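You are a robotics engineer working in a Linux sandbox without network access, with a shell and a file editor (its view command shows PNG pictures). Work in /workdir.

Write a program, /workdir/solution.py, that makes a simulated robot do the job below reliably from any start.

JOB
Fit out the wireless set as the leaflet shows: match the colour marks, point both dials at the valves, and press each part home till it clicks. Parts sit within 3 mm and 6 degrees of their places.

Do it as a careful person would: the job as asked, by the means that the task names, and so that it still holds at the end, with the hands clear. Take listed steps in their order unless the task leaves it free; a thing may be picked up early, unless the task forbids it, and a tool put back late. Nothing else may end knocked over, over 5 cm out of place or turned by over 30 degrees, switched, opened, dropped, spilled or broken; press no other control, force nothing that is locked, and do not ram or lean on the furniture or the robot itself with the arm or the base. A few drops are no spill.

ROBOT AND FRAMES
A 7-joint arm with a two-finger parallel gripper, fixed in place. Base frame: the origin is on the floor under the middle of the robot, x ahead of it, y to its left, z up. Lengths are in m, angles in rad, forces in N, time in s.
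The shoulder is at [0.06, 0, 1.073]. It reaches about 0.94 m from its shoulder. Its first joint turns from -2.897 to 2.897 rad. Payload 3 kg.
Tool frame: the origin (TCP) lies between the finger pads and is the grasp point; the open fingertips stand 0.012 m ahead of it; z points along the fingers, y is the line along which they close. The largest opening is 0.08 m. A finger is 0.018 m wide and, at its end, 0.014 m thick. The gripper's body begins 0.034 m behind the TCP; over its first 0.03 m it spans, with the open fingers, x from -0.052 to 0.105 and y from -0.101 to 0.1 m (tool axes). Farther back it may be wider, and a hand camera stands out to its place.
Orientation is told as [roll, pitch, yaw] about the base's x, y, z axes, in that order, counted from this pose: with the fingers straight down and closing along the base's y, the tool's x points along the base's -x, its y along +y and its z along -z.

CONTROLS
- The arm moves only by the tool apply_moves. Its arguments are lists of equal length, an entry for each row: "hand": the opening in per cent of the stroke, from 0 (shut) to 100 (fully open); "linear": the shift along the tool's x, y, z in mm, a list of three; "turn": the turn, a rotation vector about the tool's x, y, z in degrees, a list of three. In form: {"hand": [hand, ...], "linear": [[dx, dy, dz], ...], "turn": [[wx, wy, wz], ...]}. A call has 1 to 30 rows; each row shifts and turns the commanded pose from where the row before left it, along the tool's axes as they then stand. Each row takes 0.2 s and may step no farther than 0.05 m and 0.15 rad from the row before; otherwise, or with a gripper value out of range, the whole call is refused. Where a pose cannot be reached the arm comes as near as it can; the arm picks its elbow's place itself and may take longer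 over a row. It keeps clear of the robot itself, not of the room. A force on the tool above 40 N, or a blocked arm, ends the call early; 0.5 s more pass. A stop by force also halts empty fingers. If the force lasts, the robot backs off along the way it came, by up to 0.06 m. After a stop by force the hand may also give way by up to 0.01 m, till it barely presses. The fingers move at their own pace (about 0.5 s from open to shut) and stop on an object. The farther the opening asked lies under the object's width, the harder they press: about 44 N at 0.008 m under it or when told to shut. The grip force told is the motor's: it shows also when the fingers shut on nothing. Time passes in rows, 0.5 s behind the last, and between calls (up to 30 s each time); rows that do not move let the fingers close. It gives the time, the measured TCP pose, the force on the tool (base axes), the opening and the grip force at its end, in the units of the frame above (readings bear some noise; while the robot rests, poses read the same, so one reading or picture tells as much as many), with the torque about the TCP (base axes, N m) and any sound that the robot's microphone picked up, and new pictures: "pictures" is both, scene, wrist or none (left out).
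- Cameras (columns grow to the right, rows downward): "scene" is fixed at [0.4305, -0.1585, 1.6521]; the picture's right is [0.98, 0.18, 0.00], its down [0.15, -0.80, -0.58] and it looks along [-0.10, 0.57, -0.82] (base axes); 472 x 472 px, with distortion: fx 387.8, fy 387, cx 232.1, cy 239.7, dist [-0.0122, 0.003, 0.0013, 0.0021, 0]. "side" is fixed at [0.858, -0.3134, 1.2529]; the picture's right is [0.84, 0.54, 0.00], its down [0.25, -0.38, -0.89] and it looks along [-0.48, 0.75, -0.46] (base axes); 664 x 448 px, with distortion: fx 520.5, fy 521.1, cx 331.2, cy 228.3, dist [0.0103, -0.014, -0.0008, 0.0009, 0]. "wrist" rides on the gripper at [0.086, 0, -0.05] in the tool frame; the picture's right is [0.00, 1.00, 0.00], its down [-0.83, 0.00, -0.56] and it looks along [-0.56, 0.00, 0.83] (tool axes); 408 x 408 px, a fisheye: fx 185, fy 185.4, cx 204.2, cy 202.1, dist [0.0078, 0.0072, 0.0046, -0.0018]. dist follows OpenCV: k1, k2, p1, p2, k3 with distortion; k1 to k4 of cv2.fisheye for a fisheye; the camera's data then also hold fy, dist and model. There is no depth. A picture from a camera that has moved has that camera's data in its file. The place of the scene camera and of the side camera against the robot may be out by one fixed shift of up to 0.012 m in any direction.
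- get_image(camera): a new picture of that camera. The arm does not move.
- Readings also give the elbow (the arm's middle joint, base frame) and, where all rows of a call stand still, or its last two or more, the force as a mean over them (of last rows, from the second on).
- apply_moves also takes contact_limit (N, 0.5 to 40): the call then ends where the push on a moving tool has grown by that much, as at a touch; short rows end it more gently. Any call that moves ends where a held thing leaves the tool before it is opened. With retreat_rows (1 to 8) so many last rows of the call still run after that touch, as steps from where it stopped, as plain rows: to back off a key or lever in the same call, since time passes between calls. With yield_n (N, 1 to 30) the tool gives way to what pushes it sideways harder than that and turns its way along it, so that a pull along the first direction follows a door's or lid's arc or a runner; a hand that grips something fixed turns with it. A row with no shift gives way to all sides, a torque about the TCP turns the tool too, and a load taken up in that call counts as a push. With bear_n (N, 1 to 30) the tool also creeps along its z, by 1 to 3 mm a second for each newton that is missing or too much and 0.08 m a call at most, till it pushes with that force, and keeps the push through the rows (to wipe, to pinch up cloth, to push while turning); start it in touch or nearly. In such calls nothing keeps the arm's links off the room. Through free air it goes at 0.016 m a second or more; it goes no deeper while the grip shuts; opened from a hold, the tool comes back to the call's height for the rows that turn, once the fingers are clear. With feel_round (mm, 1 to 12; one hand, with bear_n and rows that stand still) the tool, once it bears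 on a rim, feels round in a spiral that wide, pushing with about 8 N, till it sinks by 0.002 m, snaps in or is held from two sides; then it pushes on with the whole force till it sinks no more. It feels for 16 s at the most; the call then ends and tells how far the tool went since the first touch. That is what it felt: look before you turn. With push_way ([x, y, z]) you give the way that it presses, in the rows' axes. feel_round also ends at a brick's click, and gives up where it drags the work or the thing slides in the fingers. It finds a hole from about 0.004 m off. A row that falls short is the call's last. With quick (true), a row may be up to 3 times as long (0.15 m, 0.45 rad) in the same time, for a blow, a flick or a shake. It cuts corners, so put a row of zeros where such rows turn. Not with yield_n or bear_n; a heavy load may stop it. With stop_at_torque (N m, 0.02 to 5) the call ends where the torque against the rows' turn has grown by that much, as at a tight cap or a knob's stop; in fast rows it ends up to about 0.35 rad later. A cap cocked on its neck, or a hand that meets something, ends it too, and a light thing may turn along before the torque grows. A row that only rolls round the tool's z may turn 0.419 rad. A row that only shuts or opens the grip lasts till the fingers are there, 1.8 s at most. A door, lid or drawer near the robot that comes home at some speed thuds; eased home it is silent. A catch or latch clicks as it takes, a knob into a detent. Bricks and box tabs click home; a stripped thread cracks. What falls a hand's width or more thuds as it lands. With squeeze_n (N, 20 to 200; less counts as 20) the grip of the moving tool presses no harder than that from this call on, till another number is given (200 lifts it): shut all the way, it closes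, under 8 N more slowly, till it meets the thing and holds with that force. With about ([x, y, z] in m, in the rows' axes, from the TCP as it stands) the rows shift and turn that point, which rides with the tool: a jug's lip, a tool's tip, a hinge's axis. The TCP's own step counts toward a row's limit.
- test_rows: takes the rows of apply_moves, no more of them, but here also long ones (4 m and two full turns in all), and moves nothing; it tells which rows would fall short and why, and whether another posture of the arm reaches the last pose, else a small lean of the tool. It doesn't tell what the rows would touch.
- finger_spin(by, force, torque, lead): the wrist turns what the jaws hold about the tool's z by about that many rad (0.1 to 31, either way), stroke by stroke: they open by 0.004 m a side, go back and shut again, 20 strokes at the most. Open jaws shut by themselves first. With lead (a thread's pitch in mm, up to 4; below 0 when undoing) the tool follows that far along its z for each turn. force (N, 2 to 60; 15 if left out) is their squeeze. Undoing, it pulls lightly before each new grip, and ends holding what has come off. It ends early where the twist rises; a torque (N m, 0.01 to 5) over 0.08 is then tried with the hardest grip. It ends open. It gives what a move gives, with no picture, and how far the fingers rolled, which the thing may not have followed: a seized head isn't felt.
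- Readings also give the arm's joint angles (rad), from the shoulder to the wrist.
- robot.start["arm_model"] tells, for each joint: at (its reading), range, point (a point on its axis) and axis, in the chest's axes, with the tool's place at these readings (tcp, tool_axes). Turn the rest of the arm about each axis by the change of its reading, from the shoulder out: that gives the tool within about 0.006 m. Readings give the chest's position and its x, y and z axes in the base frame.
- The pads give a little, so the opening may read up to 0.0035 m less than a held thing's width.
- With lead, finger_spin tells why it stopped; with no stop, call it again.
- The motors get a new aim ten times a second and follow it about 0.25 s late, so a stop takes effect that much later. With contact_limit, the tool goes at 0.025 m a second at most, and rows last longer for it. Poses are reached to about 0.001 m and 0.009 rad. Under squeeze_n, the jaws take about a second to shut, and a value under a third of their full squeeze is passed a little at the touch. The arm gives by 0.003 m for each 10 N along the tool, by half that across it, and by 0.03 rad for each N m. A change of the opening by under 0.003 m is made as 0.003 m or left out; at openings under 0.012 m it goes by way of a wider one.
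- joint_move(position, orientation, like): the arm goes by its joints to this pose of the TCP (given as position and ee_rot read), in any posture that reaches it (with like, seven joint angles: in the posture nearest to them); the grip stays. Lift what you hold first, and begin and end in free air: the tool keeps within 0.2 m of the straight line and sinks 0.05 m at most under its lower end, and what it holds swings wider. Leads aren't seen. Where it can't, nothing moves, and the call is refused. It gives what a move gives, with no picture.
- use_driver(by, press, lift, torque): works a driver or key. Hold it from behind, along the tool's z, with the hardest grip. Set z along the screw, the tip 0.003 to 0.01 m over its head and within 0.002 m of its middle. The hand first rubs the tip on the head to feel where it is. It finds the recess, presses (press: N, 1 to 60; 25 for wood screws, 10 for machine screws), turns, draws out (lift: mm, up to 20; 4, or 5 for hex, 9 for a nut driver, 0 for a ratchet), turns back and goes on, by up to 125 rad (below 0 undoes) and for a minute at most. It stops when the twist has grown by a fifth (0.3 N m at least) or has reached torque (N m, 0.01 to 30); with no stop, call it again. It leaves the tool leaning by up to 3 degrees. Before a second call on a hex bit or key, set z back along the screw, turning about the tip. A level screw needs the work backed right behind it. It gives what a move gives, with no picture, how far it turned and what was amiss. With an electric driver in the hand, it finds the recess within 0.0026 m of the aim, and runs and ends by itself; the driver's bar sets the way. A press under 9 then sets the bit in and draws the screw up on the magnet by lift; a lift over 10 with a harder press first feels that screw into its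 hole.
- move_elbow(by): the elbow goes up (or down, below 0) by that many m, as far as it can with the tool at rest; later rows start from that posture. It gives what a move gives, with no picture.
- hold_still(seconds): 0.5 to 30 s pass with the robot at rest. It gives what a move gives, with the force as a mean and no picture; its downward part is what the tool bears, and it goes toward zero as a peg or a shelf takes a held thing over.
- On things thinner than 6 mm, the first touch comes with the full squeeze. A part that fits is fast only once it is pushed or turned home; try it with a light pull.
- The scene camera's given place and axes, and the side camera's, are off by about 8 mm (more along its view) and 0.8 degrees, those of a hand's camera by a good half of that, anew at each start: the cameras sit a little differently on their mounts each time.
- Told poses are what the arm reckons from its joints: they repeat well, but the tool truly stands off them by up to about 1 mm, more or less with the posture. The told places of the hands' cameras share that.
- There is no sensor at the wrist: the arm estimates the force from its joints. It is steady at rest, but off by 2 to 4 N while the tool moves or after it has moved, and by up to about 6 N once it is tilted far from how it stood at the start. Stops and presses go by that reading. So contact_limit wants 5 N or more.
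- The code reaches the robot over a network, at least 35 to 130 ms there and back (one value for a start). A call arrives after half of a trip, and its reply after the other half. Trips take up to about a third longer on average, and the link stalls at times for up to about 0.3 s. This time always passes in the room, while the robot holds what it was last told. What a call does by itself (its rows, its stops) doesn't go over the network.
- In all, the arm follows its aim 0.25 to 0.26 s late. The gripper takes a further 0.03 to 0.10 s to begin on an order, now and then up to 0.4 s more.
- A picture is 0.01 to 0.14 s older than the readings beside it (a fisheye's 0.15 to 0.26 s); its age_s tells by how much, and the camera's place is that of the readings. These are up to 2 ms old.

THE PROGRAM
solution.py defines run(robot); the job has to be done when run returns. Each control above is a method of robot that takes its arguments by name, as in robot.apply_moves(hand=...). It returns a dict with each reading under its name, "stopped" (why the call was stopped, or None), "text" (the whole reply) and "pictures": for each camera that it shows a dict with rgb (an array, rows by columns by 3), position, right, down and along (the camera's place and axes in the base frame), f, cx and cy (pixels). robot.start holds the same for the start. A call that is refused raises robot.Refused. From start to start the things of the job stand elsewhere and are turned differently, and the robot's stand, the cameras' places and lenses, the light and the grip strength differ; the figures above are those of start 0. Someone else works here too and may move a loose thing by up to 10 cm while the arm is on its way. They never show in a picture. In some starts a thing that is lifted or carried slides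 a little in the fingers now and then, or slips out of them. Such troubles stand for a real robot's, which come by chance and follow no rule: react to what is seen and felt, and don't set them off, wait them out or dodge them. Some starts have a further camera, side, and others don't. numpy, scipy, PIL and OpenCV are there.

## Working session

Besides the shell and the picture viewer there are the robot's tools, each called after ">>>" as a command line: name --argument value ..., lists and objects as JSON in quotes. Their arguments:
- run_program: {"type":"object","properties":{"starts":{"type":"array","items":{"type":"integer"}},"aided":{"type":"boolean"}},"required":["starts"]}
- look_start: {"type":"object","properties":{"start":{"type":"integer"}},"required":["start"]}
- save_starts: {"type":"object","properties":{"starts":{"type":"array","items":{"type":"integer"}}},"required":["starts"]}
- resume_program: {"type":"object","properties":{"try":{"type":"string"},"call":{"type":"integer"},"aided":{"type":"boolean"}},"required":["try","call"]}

Start 0 reads:
clock: 0.0
position: [0.0398, 0.3793, 1.0406]
ee_rot: [0.0, 0.0, 0.0]
ft_force: [0.0, 0.0, 0.0]
torque: [0.0, 0.0, 0.0]
width: 0.0801
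gripper_force: 0.1
joint angles: [1.187, -0.527, 0.424, 2.632, 0.246, 1.012, 1.424]
elbow: [-0.0071, -0.0749, 1.384]
chest position: [0.0, -0.0001, 1.073]
chest axes: [[1.0, -0.0002, 0.0], [0.0002, 1.0, 0.0], [0.0, 0.0, 1.0]]
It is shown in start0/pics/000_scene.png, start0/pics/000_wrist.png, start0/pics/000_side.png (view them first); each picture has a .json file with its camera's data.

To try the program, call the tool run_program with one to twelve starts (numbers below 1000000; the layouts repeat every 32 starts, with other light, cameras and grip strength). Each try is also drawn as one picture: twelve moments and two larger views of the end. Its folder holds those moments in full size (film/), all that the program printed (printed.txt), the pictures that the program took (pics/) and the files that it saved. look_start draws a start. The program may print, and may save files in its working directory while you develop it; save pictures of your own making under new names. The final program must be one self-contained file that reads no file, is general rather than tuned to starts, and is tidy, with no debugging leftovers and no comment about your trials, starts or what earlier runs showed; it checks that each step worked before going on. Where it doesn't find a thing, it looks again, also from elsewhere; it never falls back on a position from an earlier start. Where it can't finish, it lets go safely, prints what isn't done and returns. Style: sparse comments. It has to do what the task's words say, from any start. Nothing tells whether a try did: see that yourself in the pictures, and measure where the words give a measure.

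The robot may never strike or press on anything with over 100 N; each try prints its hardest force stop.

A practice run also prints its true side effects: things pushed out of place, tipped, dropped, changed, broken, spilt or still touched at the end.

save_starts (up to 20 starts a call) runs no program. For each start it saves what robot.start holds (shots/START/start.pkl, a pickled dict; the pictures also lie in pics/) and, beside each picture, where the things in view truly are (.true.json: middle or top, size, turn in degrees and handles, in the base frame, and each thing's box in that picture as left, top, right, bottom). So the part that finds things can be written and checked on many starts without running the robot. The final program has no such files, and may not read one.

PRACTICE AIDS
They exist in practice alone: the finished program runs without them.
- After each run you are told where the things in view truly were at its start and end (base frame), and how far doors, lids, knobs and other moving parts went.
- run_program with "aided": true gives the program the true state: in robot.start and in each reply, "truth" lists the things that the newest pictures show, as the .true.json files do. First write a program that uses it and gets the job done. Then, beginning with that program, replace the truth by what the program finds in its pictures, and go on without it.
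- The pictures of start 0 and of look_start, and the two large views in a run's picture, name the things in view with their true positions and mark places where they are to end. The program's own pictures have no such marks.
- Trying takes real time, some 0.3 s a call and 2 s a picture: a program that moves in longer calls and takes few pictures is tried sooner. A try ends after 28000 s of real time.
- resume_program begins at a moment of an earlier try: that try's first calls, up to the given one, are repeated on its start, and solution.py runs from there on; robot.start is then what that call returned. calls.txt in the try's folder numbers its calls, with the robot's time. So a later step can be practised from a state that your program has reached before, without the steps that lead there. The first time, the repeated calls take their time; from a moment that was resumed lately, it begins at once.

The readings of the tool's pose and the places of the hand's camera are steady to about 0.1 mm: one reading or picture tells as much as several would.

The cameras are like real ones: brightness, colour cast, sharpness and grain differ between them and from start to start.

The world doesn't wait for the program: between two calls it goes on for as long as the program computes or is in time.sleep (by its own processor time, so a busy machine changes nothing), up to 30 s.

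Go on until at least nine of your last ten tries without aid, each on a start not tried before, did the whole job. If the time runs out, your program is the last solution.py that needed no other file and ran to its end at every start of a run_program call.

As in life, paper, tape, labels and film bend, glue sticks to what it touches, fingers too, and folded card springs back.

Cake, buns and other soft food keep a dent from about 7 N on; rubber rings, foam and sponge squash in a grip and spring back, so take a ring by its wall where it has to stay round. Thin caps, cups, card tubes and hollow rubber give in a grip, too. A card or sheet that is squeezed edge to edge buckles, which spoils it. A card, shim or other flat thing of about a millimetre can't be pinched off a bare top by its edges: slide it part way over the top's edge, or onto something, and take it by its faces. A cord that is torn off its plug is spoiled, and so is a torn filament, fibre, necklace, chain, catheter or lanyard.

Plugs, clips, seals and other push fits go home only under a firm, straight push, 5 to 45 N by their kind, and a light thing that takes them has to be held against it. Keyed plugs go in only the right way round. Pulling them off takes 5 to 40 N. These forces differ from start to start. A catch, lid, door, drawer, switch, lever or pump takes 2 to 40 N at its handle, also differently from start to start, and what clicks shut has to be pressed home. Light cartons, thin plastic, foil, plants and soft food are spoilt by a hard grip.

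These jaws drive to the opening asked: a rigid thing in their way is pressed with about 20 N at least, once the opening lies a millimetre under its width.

```bash
cd /workdir; ls -laR . | head -50; cat start0/pics/*.json; nproc; python3 -c "import cv2, scipy, numpy; print(cv2.__version__, scipy.__version__, numpy.__version__)"
```

```text
.:
total 16
drwxr-xr-x  4 agent agent 4096 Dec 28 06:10 .
drwxr-xr-x 22 root  root  4096 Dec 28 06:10 ..
drwxr-xr-x  2 agent agent 4096 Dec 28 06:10 pics
drwxr-xr-x  3 agent agent 4096 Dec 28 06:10 start0

./pics:
total 8
drwxr-xr-x 2 agent agent 4096 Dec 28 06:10 .
drwxr-xr-x 4 agent agent 4096 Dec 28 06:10 ..

./start0:
total 12
drwxr-xr-x 3 agent agent 4096 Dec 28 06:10 .
drwxr-xr-x 4 agent agent 4096 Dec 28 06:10 ..
drwxr-xr-x 2 agent agent 4096 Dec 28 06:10 pics

./start0/pics:
total 1120
drwxr-xr-x 2 agent agent   4096 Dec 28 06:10 .
drwxr-xr-x 3 agent agent   4096 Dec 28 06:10 ..
-rw-r--r-- 1 agent agent    275 Jan  1  1970 000_scene.json
-rw-r--r-- 1 agent agent 408988 Jan  1  1970 000_scene.png
-rw-r--r-- 1 agent agent    274 Jan  1  1970 000_side.json
-rw-r--r-- 1 agent agent 466740 Jan  1  1970 000_side.png
-rw-r--r-- 1 agent agent    273 Jan  1  1970 000_wrist.json
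-rw-r--r-- 1 agent agent 248104 Jan  1  1970 000_wrist.png
{"position": [0.4305, -0.1585, 1.6521], "right": [0.9834, 0.1813, 0.0], "down": [0.1481, -0.8038, -0.5762], "along": [-0.1044, 0.5666, -0.8173], "f": 387.8, "cx": 232.1, "cy": 239.7, "fy": 387.0, "dist": [-0.0122, 0.003, 0.0013, 0.0021, 0], "model": "radial", "age_s": 0.098}{"position": [0.858, -0.3134, 1.2529], "right": [0.8398, 0.5429, 0.0], "down": [0.2481, -0.3839, -0.8894], "along": [-0.4828, 0.747, -0.4571], "f": 520.5, "cx": 331.2, "cy": 228.3, "fy": 521.1, "dist": [0.0103, -0.014, -0.0008, 0.0009, 0], "model": "radial", "age_s": 0.039}{"position": [-0.0467, 0.3796, 1.092], "right": [0.0002, 1.0, -0.0002], "down": [0.8266, -0.0002, 0.5628], "along": [0.5628, -0.0003, -0.8266], "f": 185.0, "cx": 204.2, "cy": 202.1, "fy": 185.4, "dist": [0.0078, 0.0072, 0.0046, -0.0018], "model": "fisheye", "age_s": 0.205}2
4.12.0 1.16.1 2.3.5
```

View /workdir/start0/pics/000_scene.png

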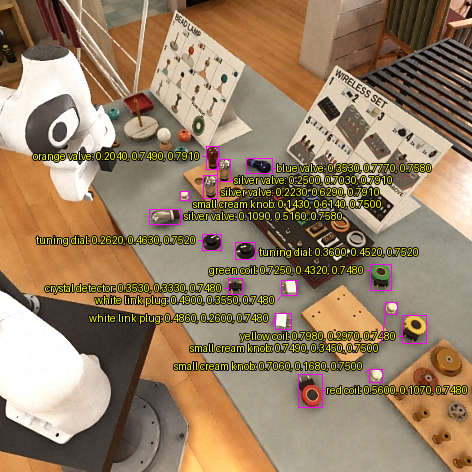

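View /workdir/start0/pics/000_wrist.png

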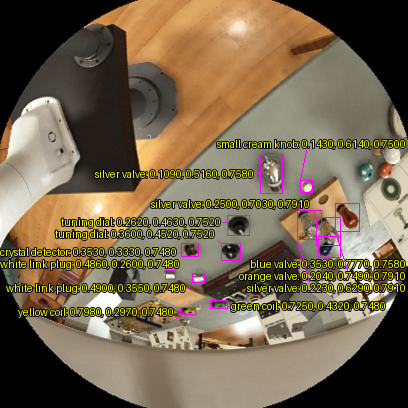

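View /workdir/start0/pics/000_side.png

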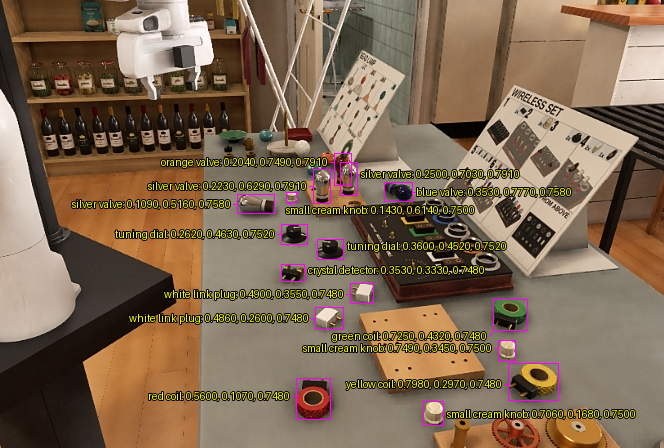

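>>> save_starts --starts '[0,1,2,3,4,5,6,7,8,9,10,11,12,13,14,15]'

```text
shots/0: start.pkl, pics/000_scene.true.json, pics/000_wrist.true.json, pics/000_side.true.json
shots/1: start.pkl, pics/000_scene.true.json, pics/000_wrist.true.json, pics/000_side.true.json
shots/2: start.pkl, pics/000_scene.true.json, pics/000_wrist.true.json, pics/000_side.true.json
shots/3: start.pkl, pics/000_scene.true.json, pics/000_wrist.true.json, pics/000_side.true.json
shots/4: start.pkl, pics/000_scene.true.json, pics/000_wrist.true.json, pics/000_side.true.json
shots/5: start.pkl, pics/000_scene.true.json, pics/000_wrist.true.json, pics/000_side.true.json
shots/6: start.pkl, pics/000_scene.true.json, pics/000_wrist.true.json, pics/000_side.true.json
shots/7: start.pkl, pics/000_scene.true.json, pics/000_wrist.true.json, pics/000_side.true.json
shots/8: start.pkl, pics/000_scene.true.json, pics/000_wrist.true.json, pics/000_side.true.json
shots/9: start.pkl, pics/000_scene.true.json, pics/000_wrist.true.json, pics/000_side.true.json
shots/10: start.pkl, pics/000_scene.true.json, pics/000_wrist.true.json, pics/000_side.true.json
shots/11: start.pkl, pics/000_scene.true.json, pics/000_wrist.true.json, pics/000_side.true.json
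shots/12: start.pkl, pics/000_scene.true.json, pics/000_wrist.true.json, pics/000_side.true.json
shots/13: start.pkl, pics/000_scene.true.json, pics/000_wrist.true.json, pics/000_side.true.json
shots/14: start.pkl, pics/000_scene.true.json, pics/000_wrist.true.json, pics/000_side.true.json
shots/15: start.pkl, pics/000_scene.true.json, pics/000_wrist.true.json, pics/000_side.true.json
```

```bash
cd /workdir; ls -R shots/0; cat shots/0/pics/*scene*.true.json; python3 -c "
import pickle
d=pickle.load(open('shots/0/start.pkl','rb'))
for k,v in d.items():
    if k!='pictures': print(k,v)
    else:
        for c,p in v.items(): print(c,{a:(b if a!='rgb' else b.shape) for a,b in p.items()})
"
```

```text
shots/0:
pics
start.pkl

shots/0/pics:
000_scene.json
000_scene.png
000_scene.true.json
000_side.json
000_side.png
000_side.true.json
000_wrist.json
000_wrist.png
000_wrist.true.json
{"time_s": 0.0, "things": [{"name": "silver valve", "centre": [0.109, 0.516, 0.758], "size": [0.04, 0.04, 0.087], "yaw": -40.0, "tilt": 84, "foot_top_z": [0.729, 0.788], "box": [149, 209, 180, 224]}, {"name": "blue valve", "centre": [0.353, 0.777, 0.758], "size": [0.04, 0.04, 0.087], "yaw": -171.0, "tilt": 84, "foot_top_z": [0.733, 0.784], "box": [246, 158, 272, 173]}, {"name": "silver valve", "centre": [0.25, 0.703, 0.791], "size": [0.04, 0.04, 0.087], "yaw": -45.0, "tilt": 0, "foot_top_z": [0.748, 0.835], "box": [217, 159, 230, 181]}, {"name": "orange valve", "centre": [0.204, 0.749, 0.791], "size": [0.04, 0.04, 0.087], "yaw": -45.0, "tilt": 0, "foot_top_z": [0.748, 0.835], "box": [206, 146, 219, 169]}, {"name": "silver valve", "centre": [0.223, 0.629, 0.791], "size": [0.04, 0.04, 0.087], "yaw": -45.0, "tilt": 0, "foot_top_z": [0.748, 0.835], "box": [203, 175, 217, 198]}, {"name": "red coil",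 "centre": [0.56, 0.107, 0.748], "size": [0.016, 0.042, 0.066], "yaw": 120.0, "tilt": 90, "foot_top_z": [0.74, 0.756], "box": [298, 374, 322, 407]}, {"name": "yellow coil", "centre": [0.798, 0.297, 0.748], "size": [0.016, 0.046, 0.07], "yaw": -116.0, "tilt": 90, "foot_top_z": [0.74, 0.756], "box": [402, 315, 426, 343]}, {"name": "green coil", "centre": [0.725, 0.432, 0.748], "size": [0.016, 0.05, 0.074], "yaw": -87.0, "tilt": 90, "foot_top_z": [0.74, 0.756], "box": [370, 264, 391, 290]}, {"name": "crystal detector", "centre": [0.353, 0.333, 0.748], "size": [0.017, 0.034, 0.042], "yaw": -77.0, "tilt": 89, "foot_top_z": [0.739, 0.757], "box": [228, 278, 242, 294]}, {"name": "white link plug", "centre": [0.486, 0.26, 0.748], "size": [0.016, 0.034, 0.036], "yaw": 0.0, "tilt": 90, "foot_top_z": [0.74, 0.756], "box": [275, 313, 291, 329]}, {"name": "white link plug", "centre": [0.49, 0.355, 0.748], "size": [0.016, 0.034, 0.036], "yaw": -164.0, "tilt": 90, "foot_top_z": [0.74, 0.756], "box": [281, 280, 296, 295]}, {"name": "tuning dial", "centre": [0.262, 0.463, 0.752], "size": [0.054, 0.051, 0.024], "yaw": -46.0, "tilt": 0, "foot_top_z": [0.74, 0.764], "box": [202, 234, 221, 250]}, {"name": "tuning dial", "centre": [0.36, 0.452, 0.752], "size": [0.054, 0.051, 0.024], "yaw": 112.0, "tilt": 0, "foot_top_z": [0.74, 0.764], "box": [235, 242, 255, 259]}, {"name": "small cream knob", "centre": [0.143, 0.614, 0.75], "size": [0.025, 0.025, 0.021], "yaw": -9.0, "tilt": 0, "foot_top_z": [0.74, 0.761], "box": [180, 191, 189, 200]}, {"name": "small cream knob", "centre": [0.706, 0.168, 0.75], "size": [0.025, 0.025, 0.021], "yaw": -145.0, "tilt": 0, "foot_top_z": [0.74, 0.761], "box": [369, 369, 382, 382]}, {"name": "small cream knob", "centre": [0.749, 0.345, 0.75], "size": [0.025, 0.025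, 0.021], "yaw": -99.0, "tilt": 0, "foot_top_z": [0.74, 0.761], "box": [385, 302, 397, 314]}]}stopped None
text clock: 0.0
position: [0.0398, 0.3793, 1.0406]
ee_rot: [0.0, 0.0, 0.0]
ft_force: [0.0, 0.0, 0.0]
torque: [0.0, 0.0, 0.0]
width: 0.0801
gripper_force: 0.1
joint angles: [1.187, -0.527, 0.424, 2.632, 0.246, 1.012, 1.424]
elbow: [-0.0071, -0.0749, 1.384]
chest position: [0.0, -0.0001, 1.073]
chest axes: [[1.0, -0.0002, 0.0], [0.0002, 1.0, 0.0], [0.0, 0.0, 1.0]]
clock 0.0
position [0.0398, 0.3793, 1.0406]
ee_rot [0.0, 0.0, 0.0]
ft_force [0.0, 0.0, 0.0]
torque [0.0, 0.0, 0.0]
width 0.0801
gripper_force 0.1
joint angles [1.187, -0.527, 0.424, 2.632, 0.246, 1.012, 1.424]
elbow [-0.0071, -0.0749, 1.384]
chest position [0.0, -0.0001, 1.073]
chest axes [[1.0, -0.0002, 0.0], [0.0002, 1.0, 0.0], [0.0, 0.0, 1.0]]
scene {'position': array([ 0.4305, -0.1585,  1.6521]), 'right': array([0.9834, 0.1813, 0.    ]), 'down': array([ 0.1481, -0.8038, -0.5762]), 'along': array([-0.1044,  0.5666, -0.8173]), 'f': 387.8, 'cx': 232.1, 'cy': 239.7, 'fy': 387.0, 'dist': array([-0.0122,  0.003 ,  0.0013,  0.0021,  0.    ]), 'model': 'radial', 'age_s': 0.098, 'rgb': (472, 472, 3)}
wrist {'position': array([-0.0467,  0.3796,  1.092 ]), 'right': array([ 2.e-04,  1.e+00, -2.e-04]), 'down': array([ 8.266e-01, -2.000e-04,  5.628e-01]), 'along': array([ 5.628e-01, -3.000e-04, -8.266e-01]), 'f': 185.0, 'cx': 204.2, 'cy': 202.1, 'fy': 185.4, 'dist': array([ 0.0078,  0.0072,  0.0046, -0.0018]), 'model': 'fisheye', 'age_s': 0.205, 'rgb': (408, 408, 3)}
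side {'position': array([ 0.858 , -0.3134,  1.2529]), 'right': array([0.8398, 0.5429, 0.    ]), 'down': array([ 0.2481, -0.3839, -0.8894]), 'along': array([-0.4828,  0.747 , -0.4571]), 'f': 520.5, 'cx': 331.2, 'cy': 228.3, 'fy': 521.1, 'dist': array([ 0.0103, -0.014 , -0.0008,  0.0009,  0.    ]), 'model': 'radial', 'age_s': 0.039, 'rgb': (448, 664, 3)}
arm_model {'at': [1.18613, -0.52796, 0.42412, 2.63265, 0.24609, 1.01212, 1.42471], 'range': [[-2.86234, 2.86234], [-1.72788, 1.72788], [-2.86234, 2.86234], [0.10472, 3.03687], [-2.86234, 2.86234], [-0.57596, 3.12414], [-3.64774, 2.07694]], 'point': [[0.06, 0.0, 0.0], [0.06, 0.0, 0.0], [0.0003, -0.1475, 0.273], [-0.0068, -0.0746, 0.3109], [0.0267, 0.2924, 0.1749], [0.0267, 0.2924, 0.1749], [0.0395, 0.3793, 0.0678]], 'axis': [[0.0, 0.0, 1.0], [-0.9269, 0.3753, 0.0], [-0.1891, -0.4669, 0.8639], [-0.9782, 0.0126, -0.2073], [0.1232, 0.8386, -0.5306], [-0.9895, 0.1449, -0.0008], [0.0007, -0.0008, -1.0]], 'slides': [False, False, False, False, False, False, False], 'tcp': [0.0396, 0.3793, -0.0322], 'tool_axes': [[-1.0, -0.0007, -0.0007], [-0.0007, 1.0, -0.0008], [0.0007, -0.0008, -1.0]]}
```

```bash
cd /workdir; mkdir -p v; python3 -c "
from PIL import Image
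a=Image.open('shots/0/pics/000_side.png'); a.crop((220,70,664,448)).resize((1332,1134),Image.LANCZOS).save('v/a.png')
a=Image.open('shots/0/pics/000_scene.png'); a.crop((140,60,472,420)).resize((1162,1260),Image.LANCZOS).save('v/b.png')
"
```

```text
(no output)
```

View /workdir/v/a.png

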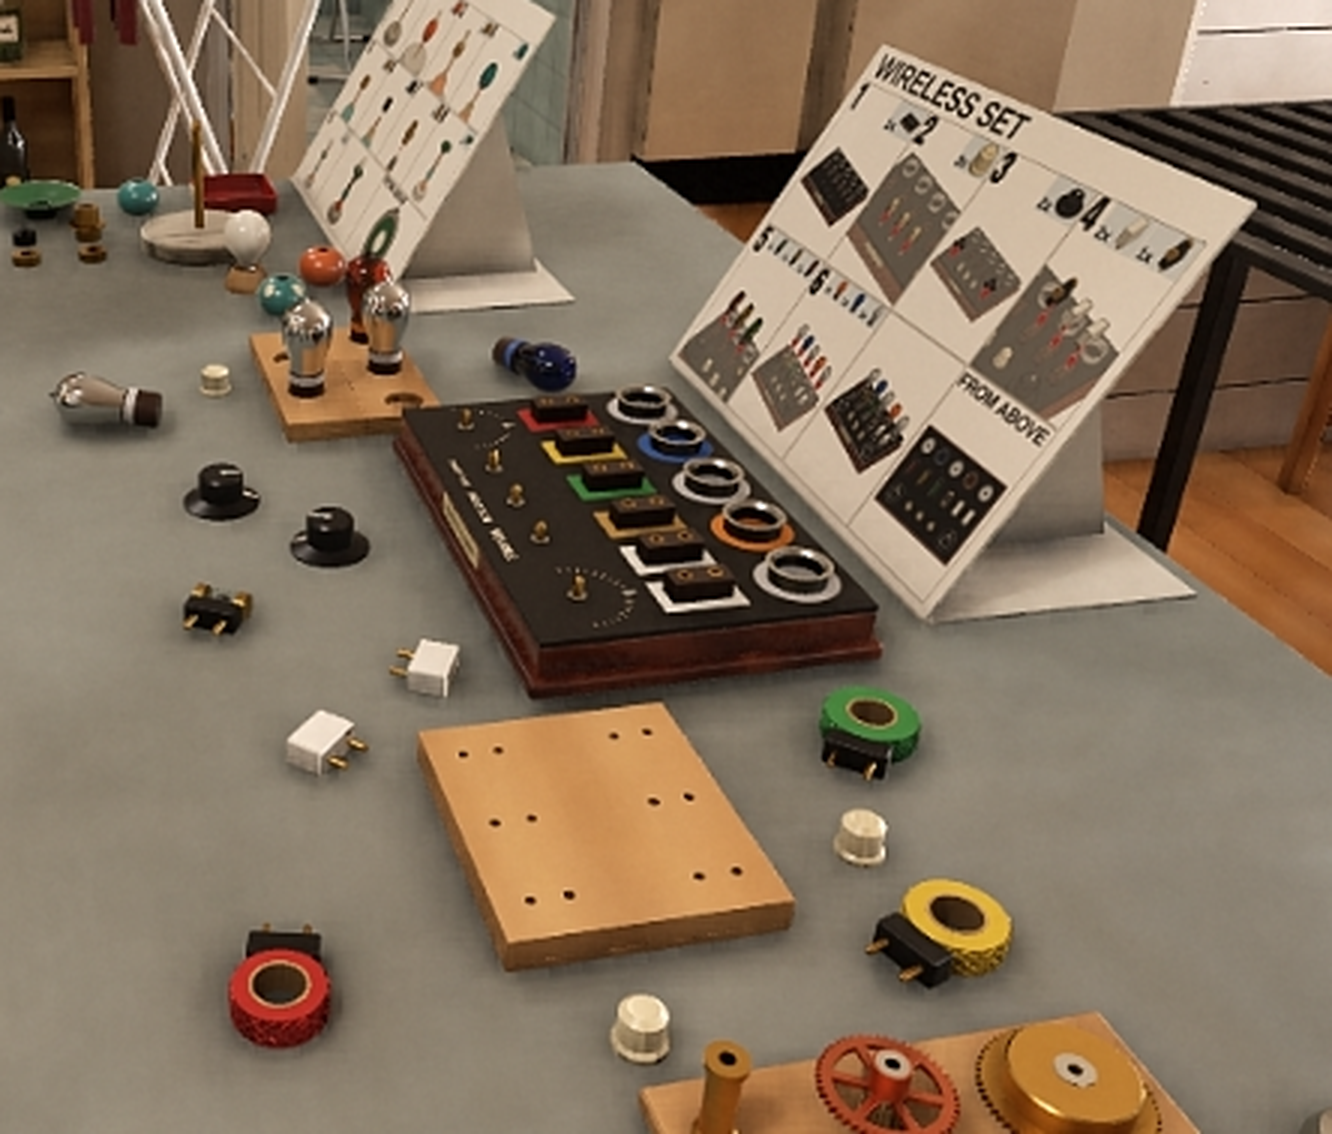

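View /workdir/v/b.png

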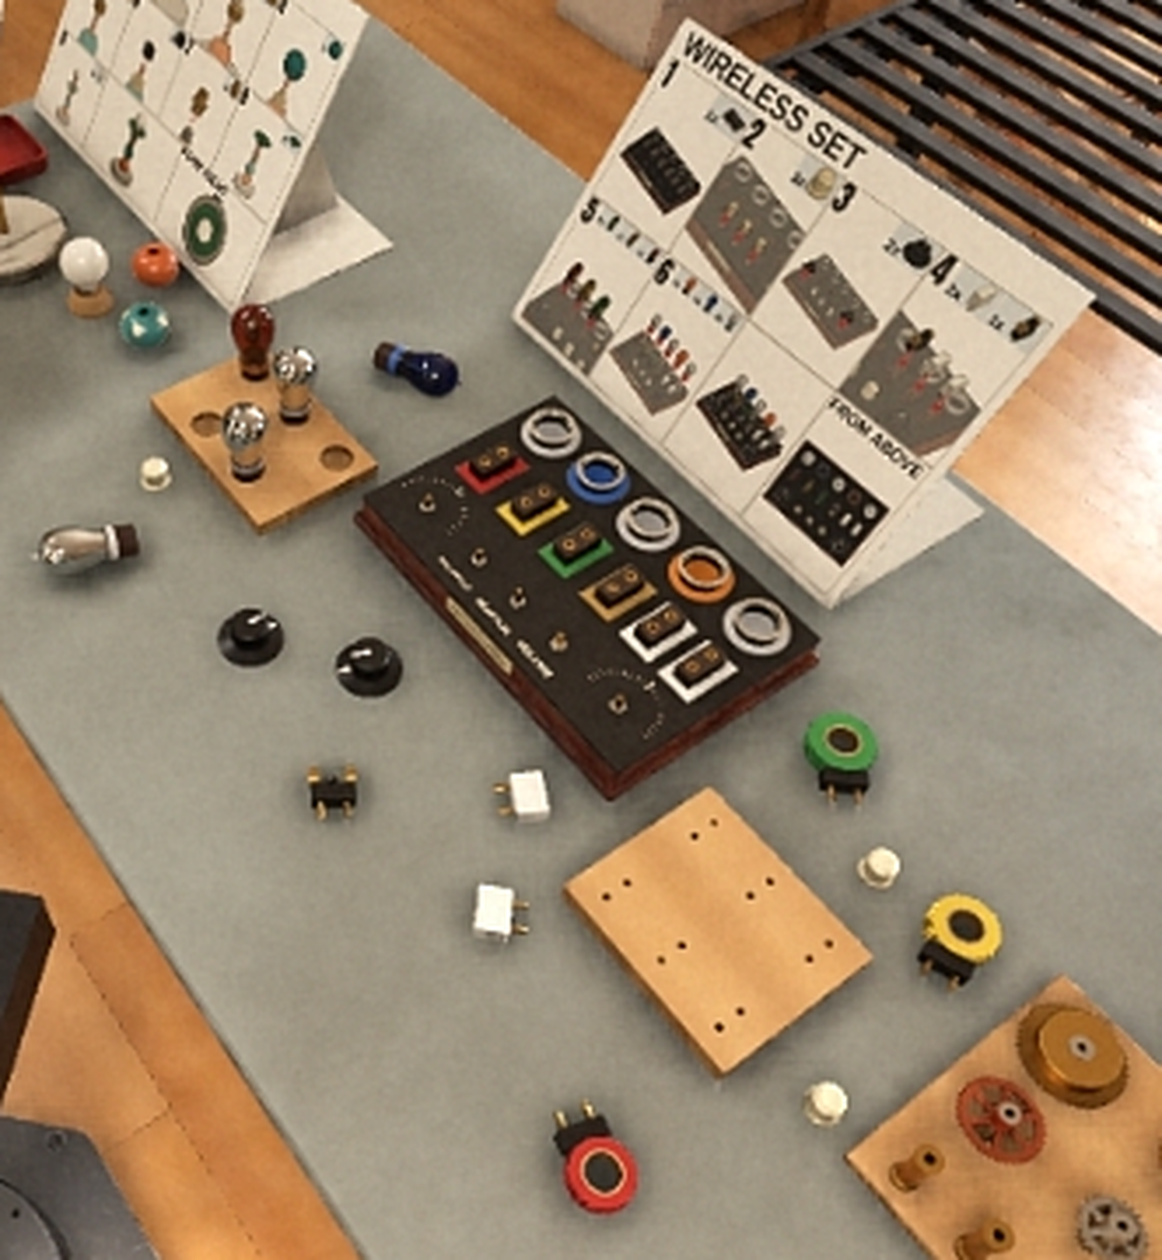

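>>> save_starts --starts '[16,17,18,19,20,21,22,23,24,25,26,27,28,29,30,31]'

```text
shots/16: start.pkl, pics/000_scene.true.json, pics/000_wrist.true.json, pics/000_side.true.json
shots/17: start.pkl, pics/000_scene.true.json, pics/000_wrist.true.json, pics/000_side.true.json
shots/18: start.pkl, pics/000_scene.true.json, pics/000_wrist.true.json, pics/000_side.true.json
shots/19: start.pkl, pics/000_scene.true.json, pics/000_wrist.true.json, pics/000_side.true.json
shots/20: start.pkl, pics/000_scene.true.json, pics/000_wrist.true.json, pics/000_side.true.json
shots/21: start.pkl, pics/000_scene.true.json, pics/000_wrist.true.json, pics/000_side.true.json
shots/22: start.pkl, pics/000_scene.true.json, pics/000_wrist.true.json, pics/000_side.true.json
shots/23: start.pkl, pics/000_scene.true.json, pics/000_wrist.true.json, pics/000_side.true.json
shots/24: start.pkl, pics/000_scene.true.json, pics/000_wrist.true.json, pics/000_side.true.json
shots/25: start.pkl, pics/000_scene.true.json, pics/000_wrist.true.json, pics/000_side.true.json
shots/26: start.pkl, pics/000_scene.true.json, pics/000_wrist.true.json, pics/000_side.true.json
shots/27: start.pkl, pics/000_scene.true.json, pics/000_wrist.true.json, pics/000_side.true.json
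shots/28: start.pkl, pics/000_scene.true.json, pics/000_wrist.true.json, pics/000_side.true.json
shots/29: start.pkl, pics/000_scene.true.json, pics/000_wrist.true.json, pics/000_side.true.json
shots/30: start.pkl, pics/000_scene.true.json, pics/000_wrist.true.json, pics/000_side.true.json
shots/31: start.pkl, pics/000_scene.true.json, pics/000_wrist.true.json, pics/000_side.true.json
```

```bash
cd /workdir; python3 -c "
from PIL import Image
for k in range(2):
    W=Image.new('RGB',(472*4,472*2))
    for i in range(8):
        a=Image.open(f'shots/{k*8+i}/pics/000_scene.png'); print(a.size); W.paste(a,((i%4)*472,(i//4)*472))
    W.save(f'v/m{k}.png')
"
```

```text
(472, 472)
(472, 472)
(472, 472)
(472, 472)
(472, 472)
(472, 472)
(472, 472)
(472, 472)
(472, 472)
(472, 472)
(472, 472)
(472, 472)
(472, 472)
(472, 472)
(472, 472)
(472, 472)
```

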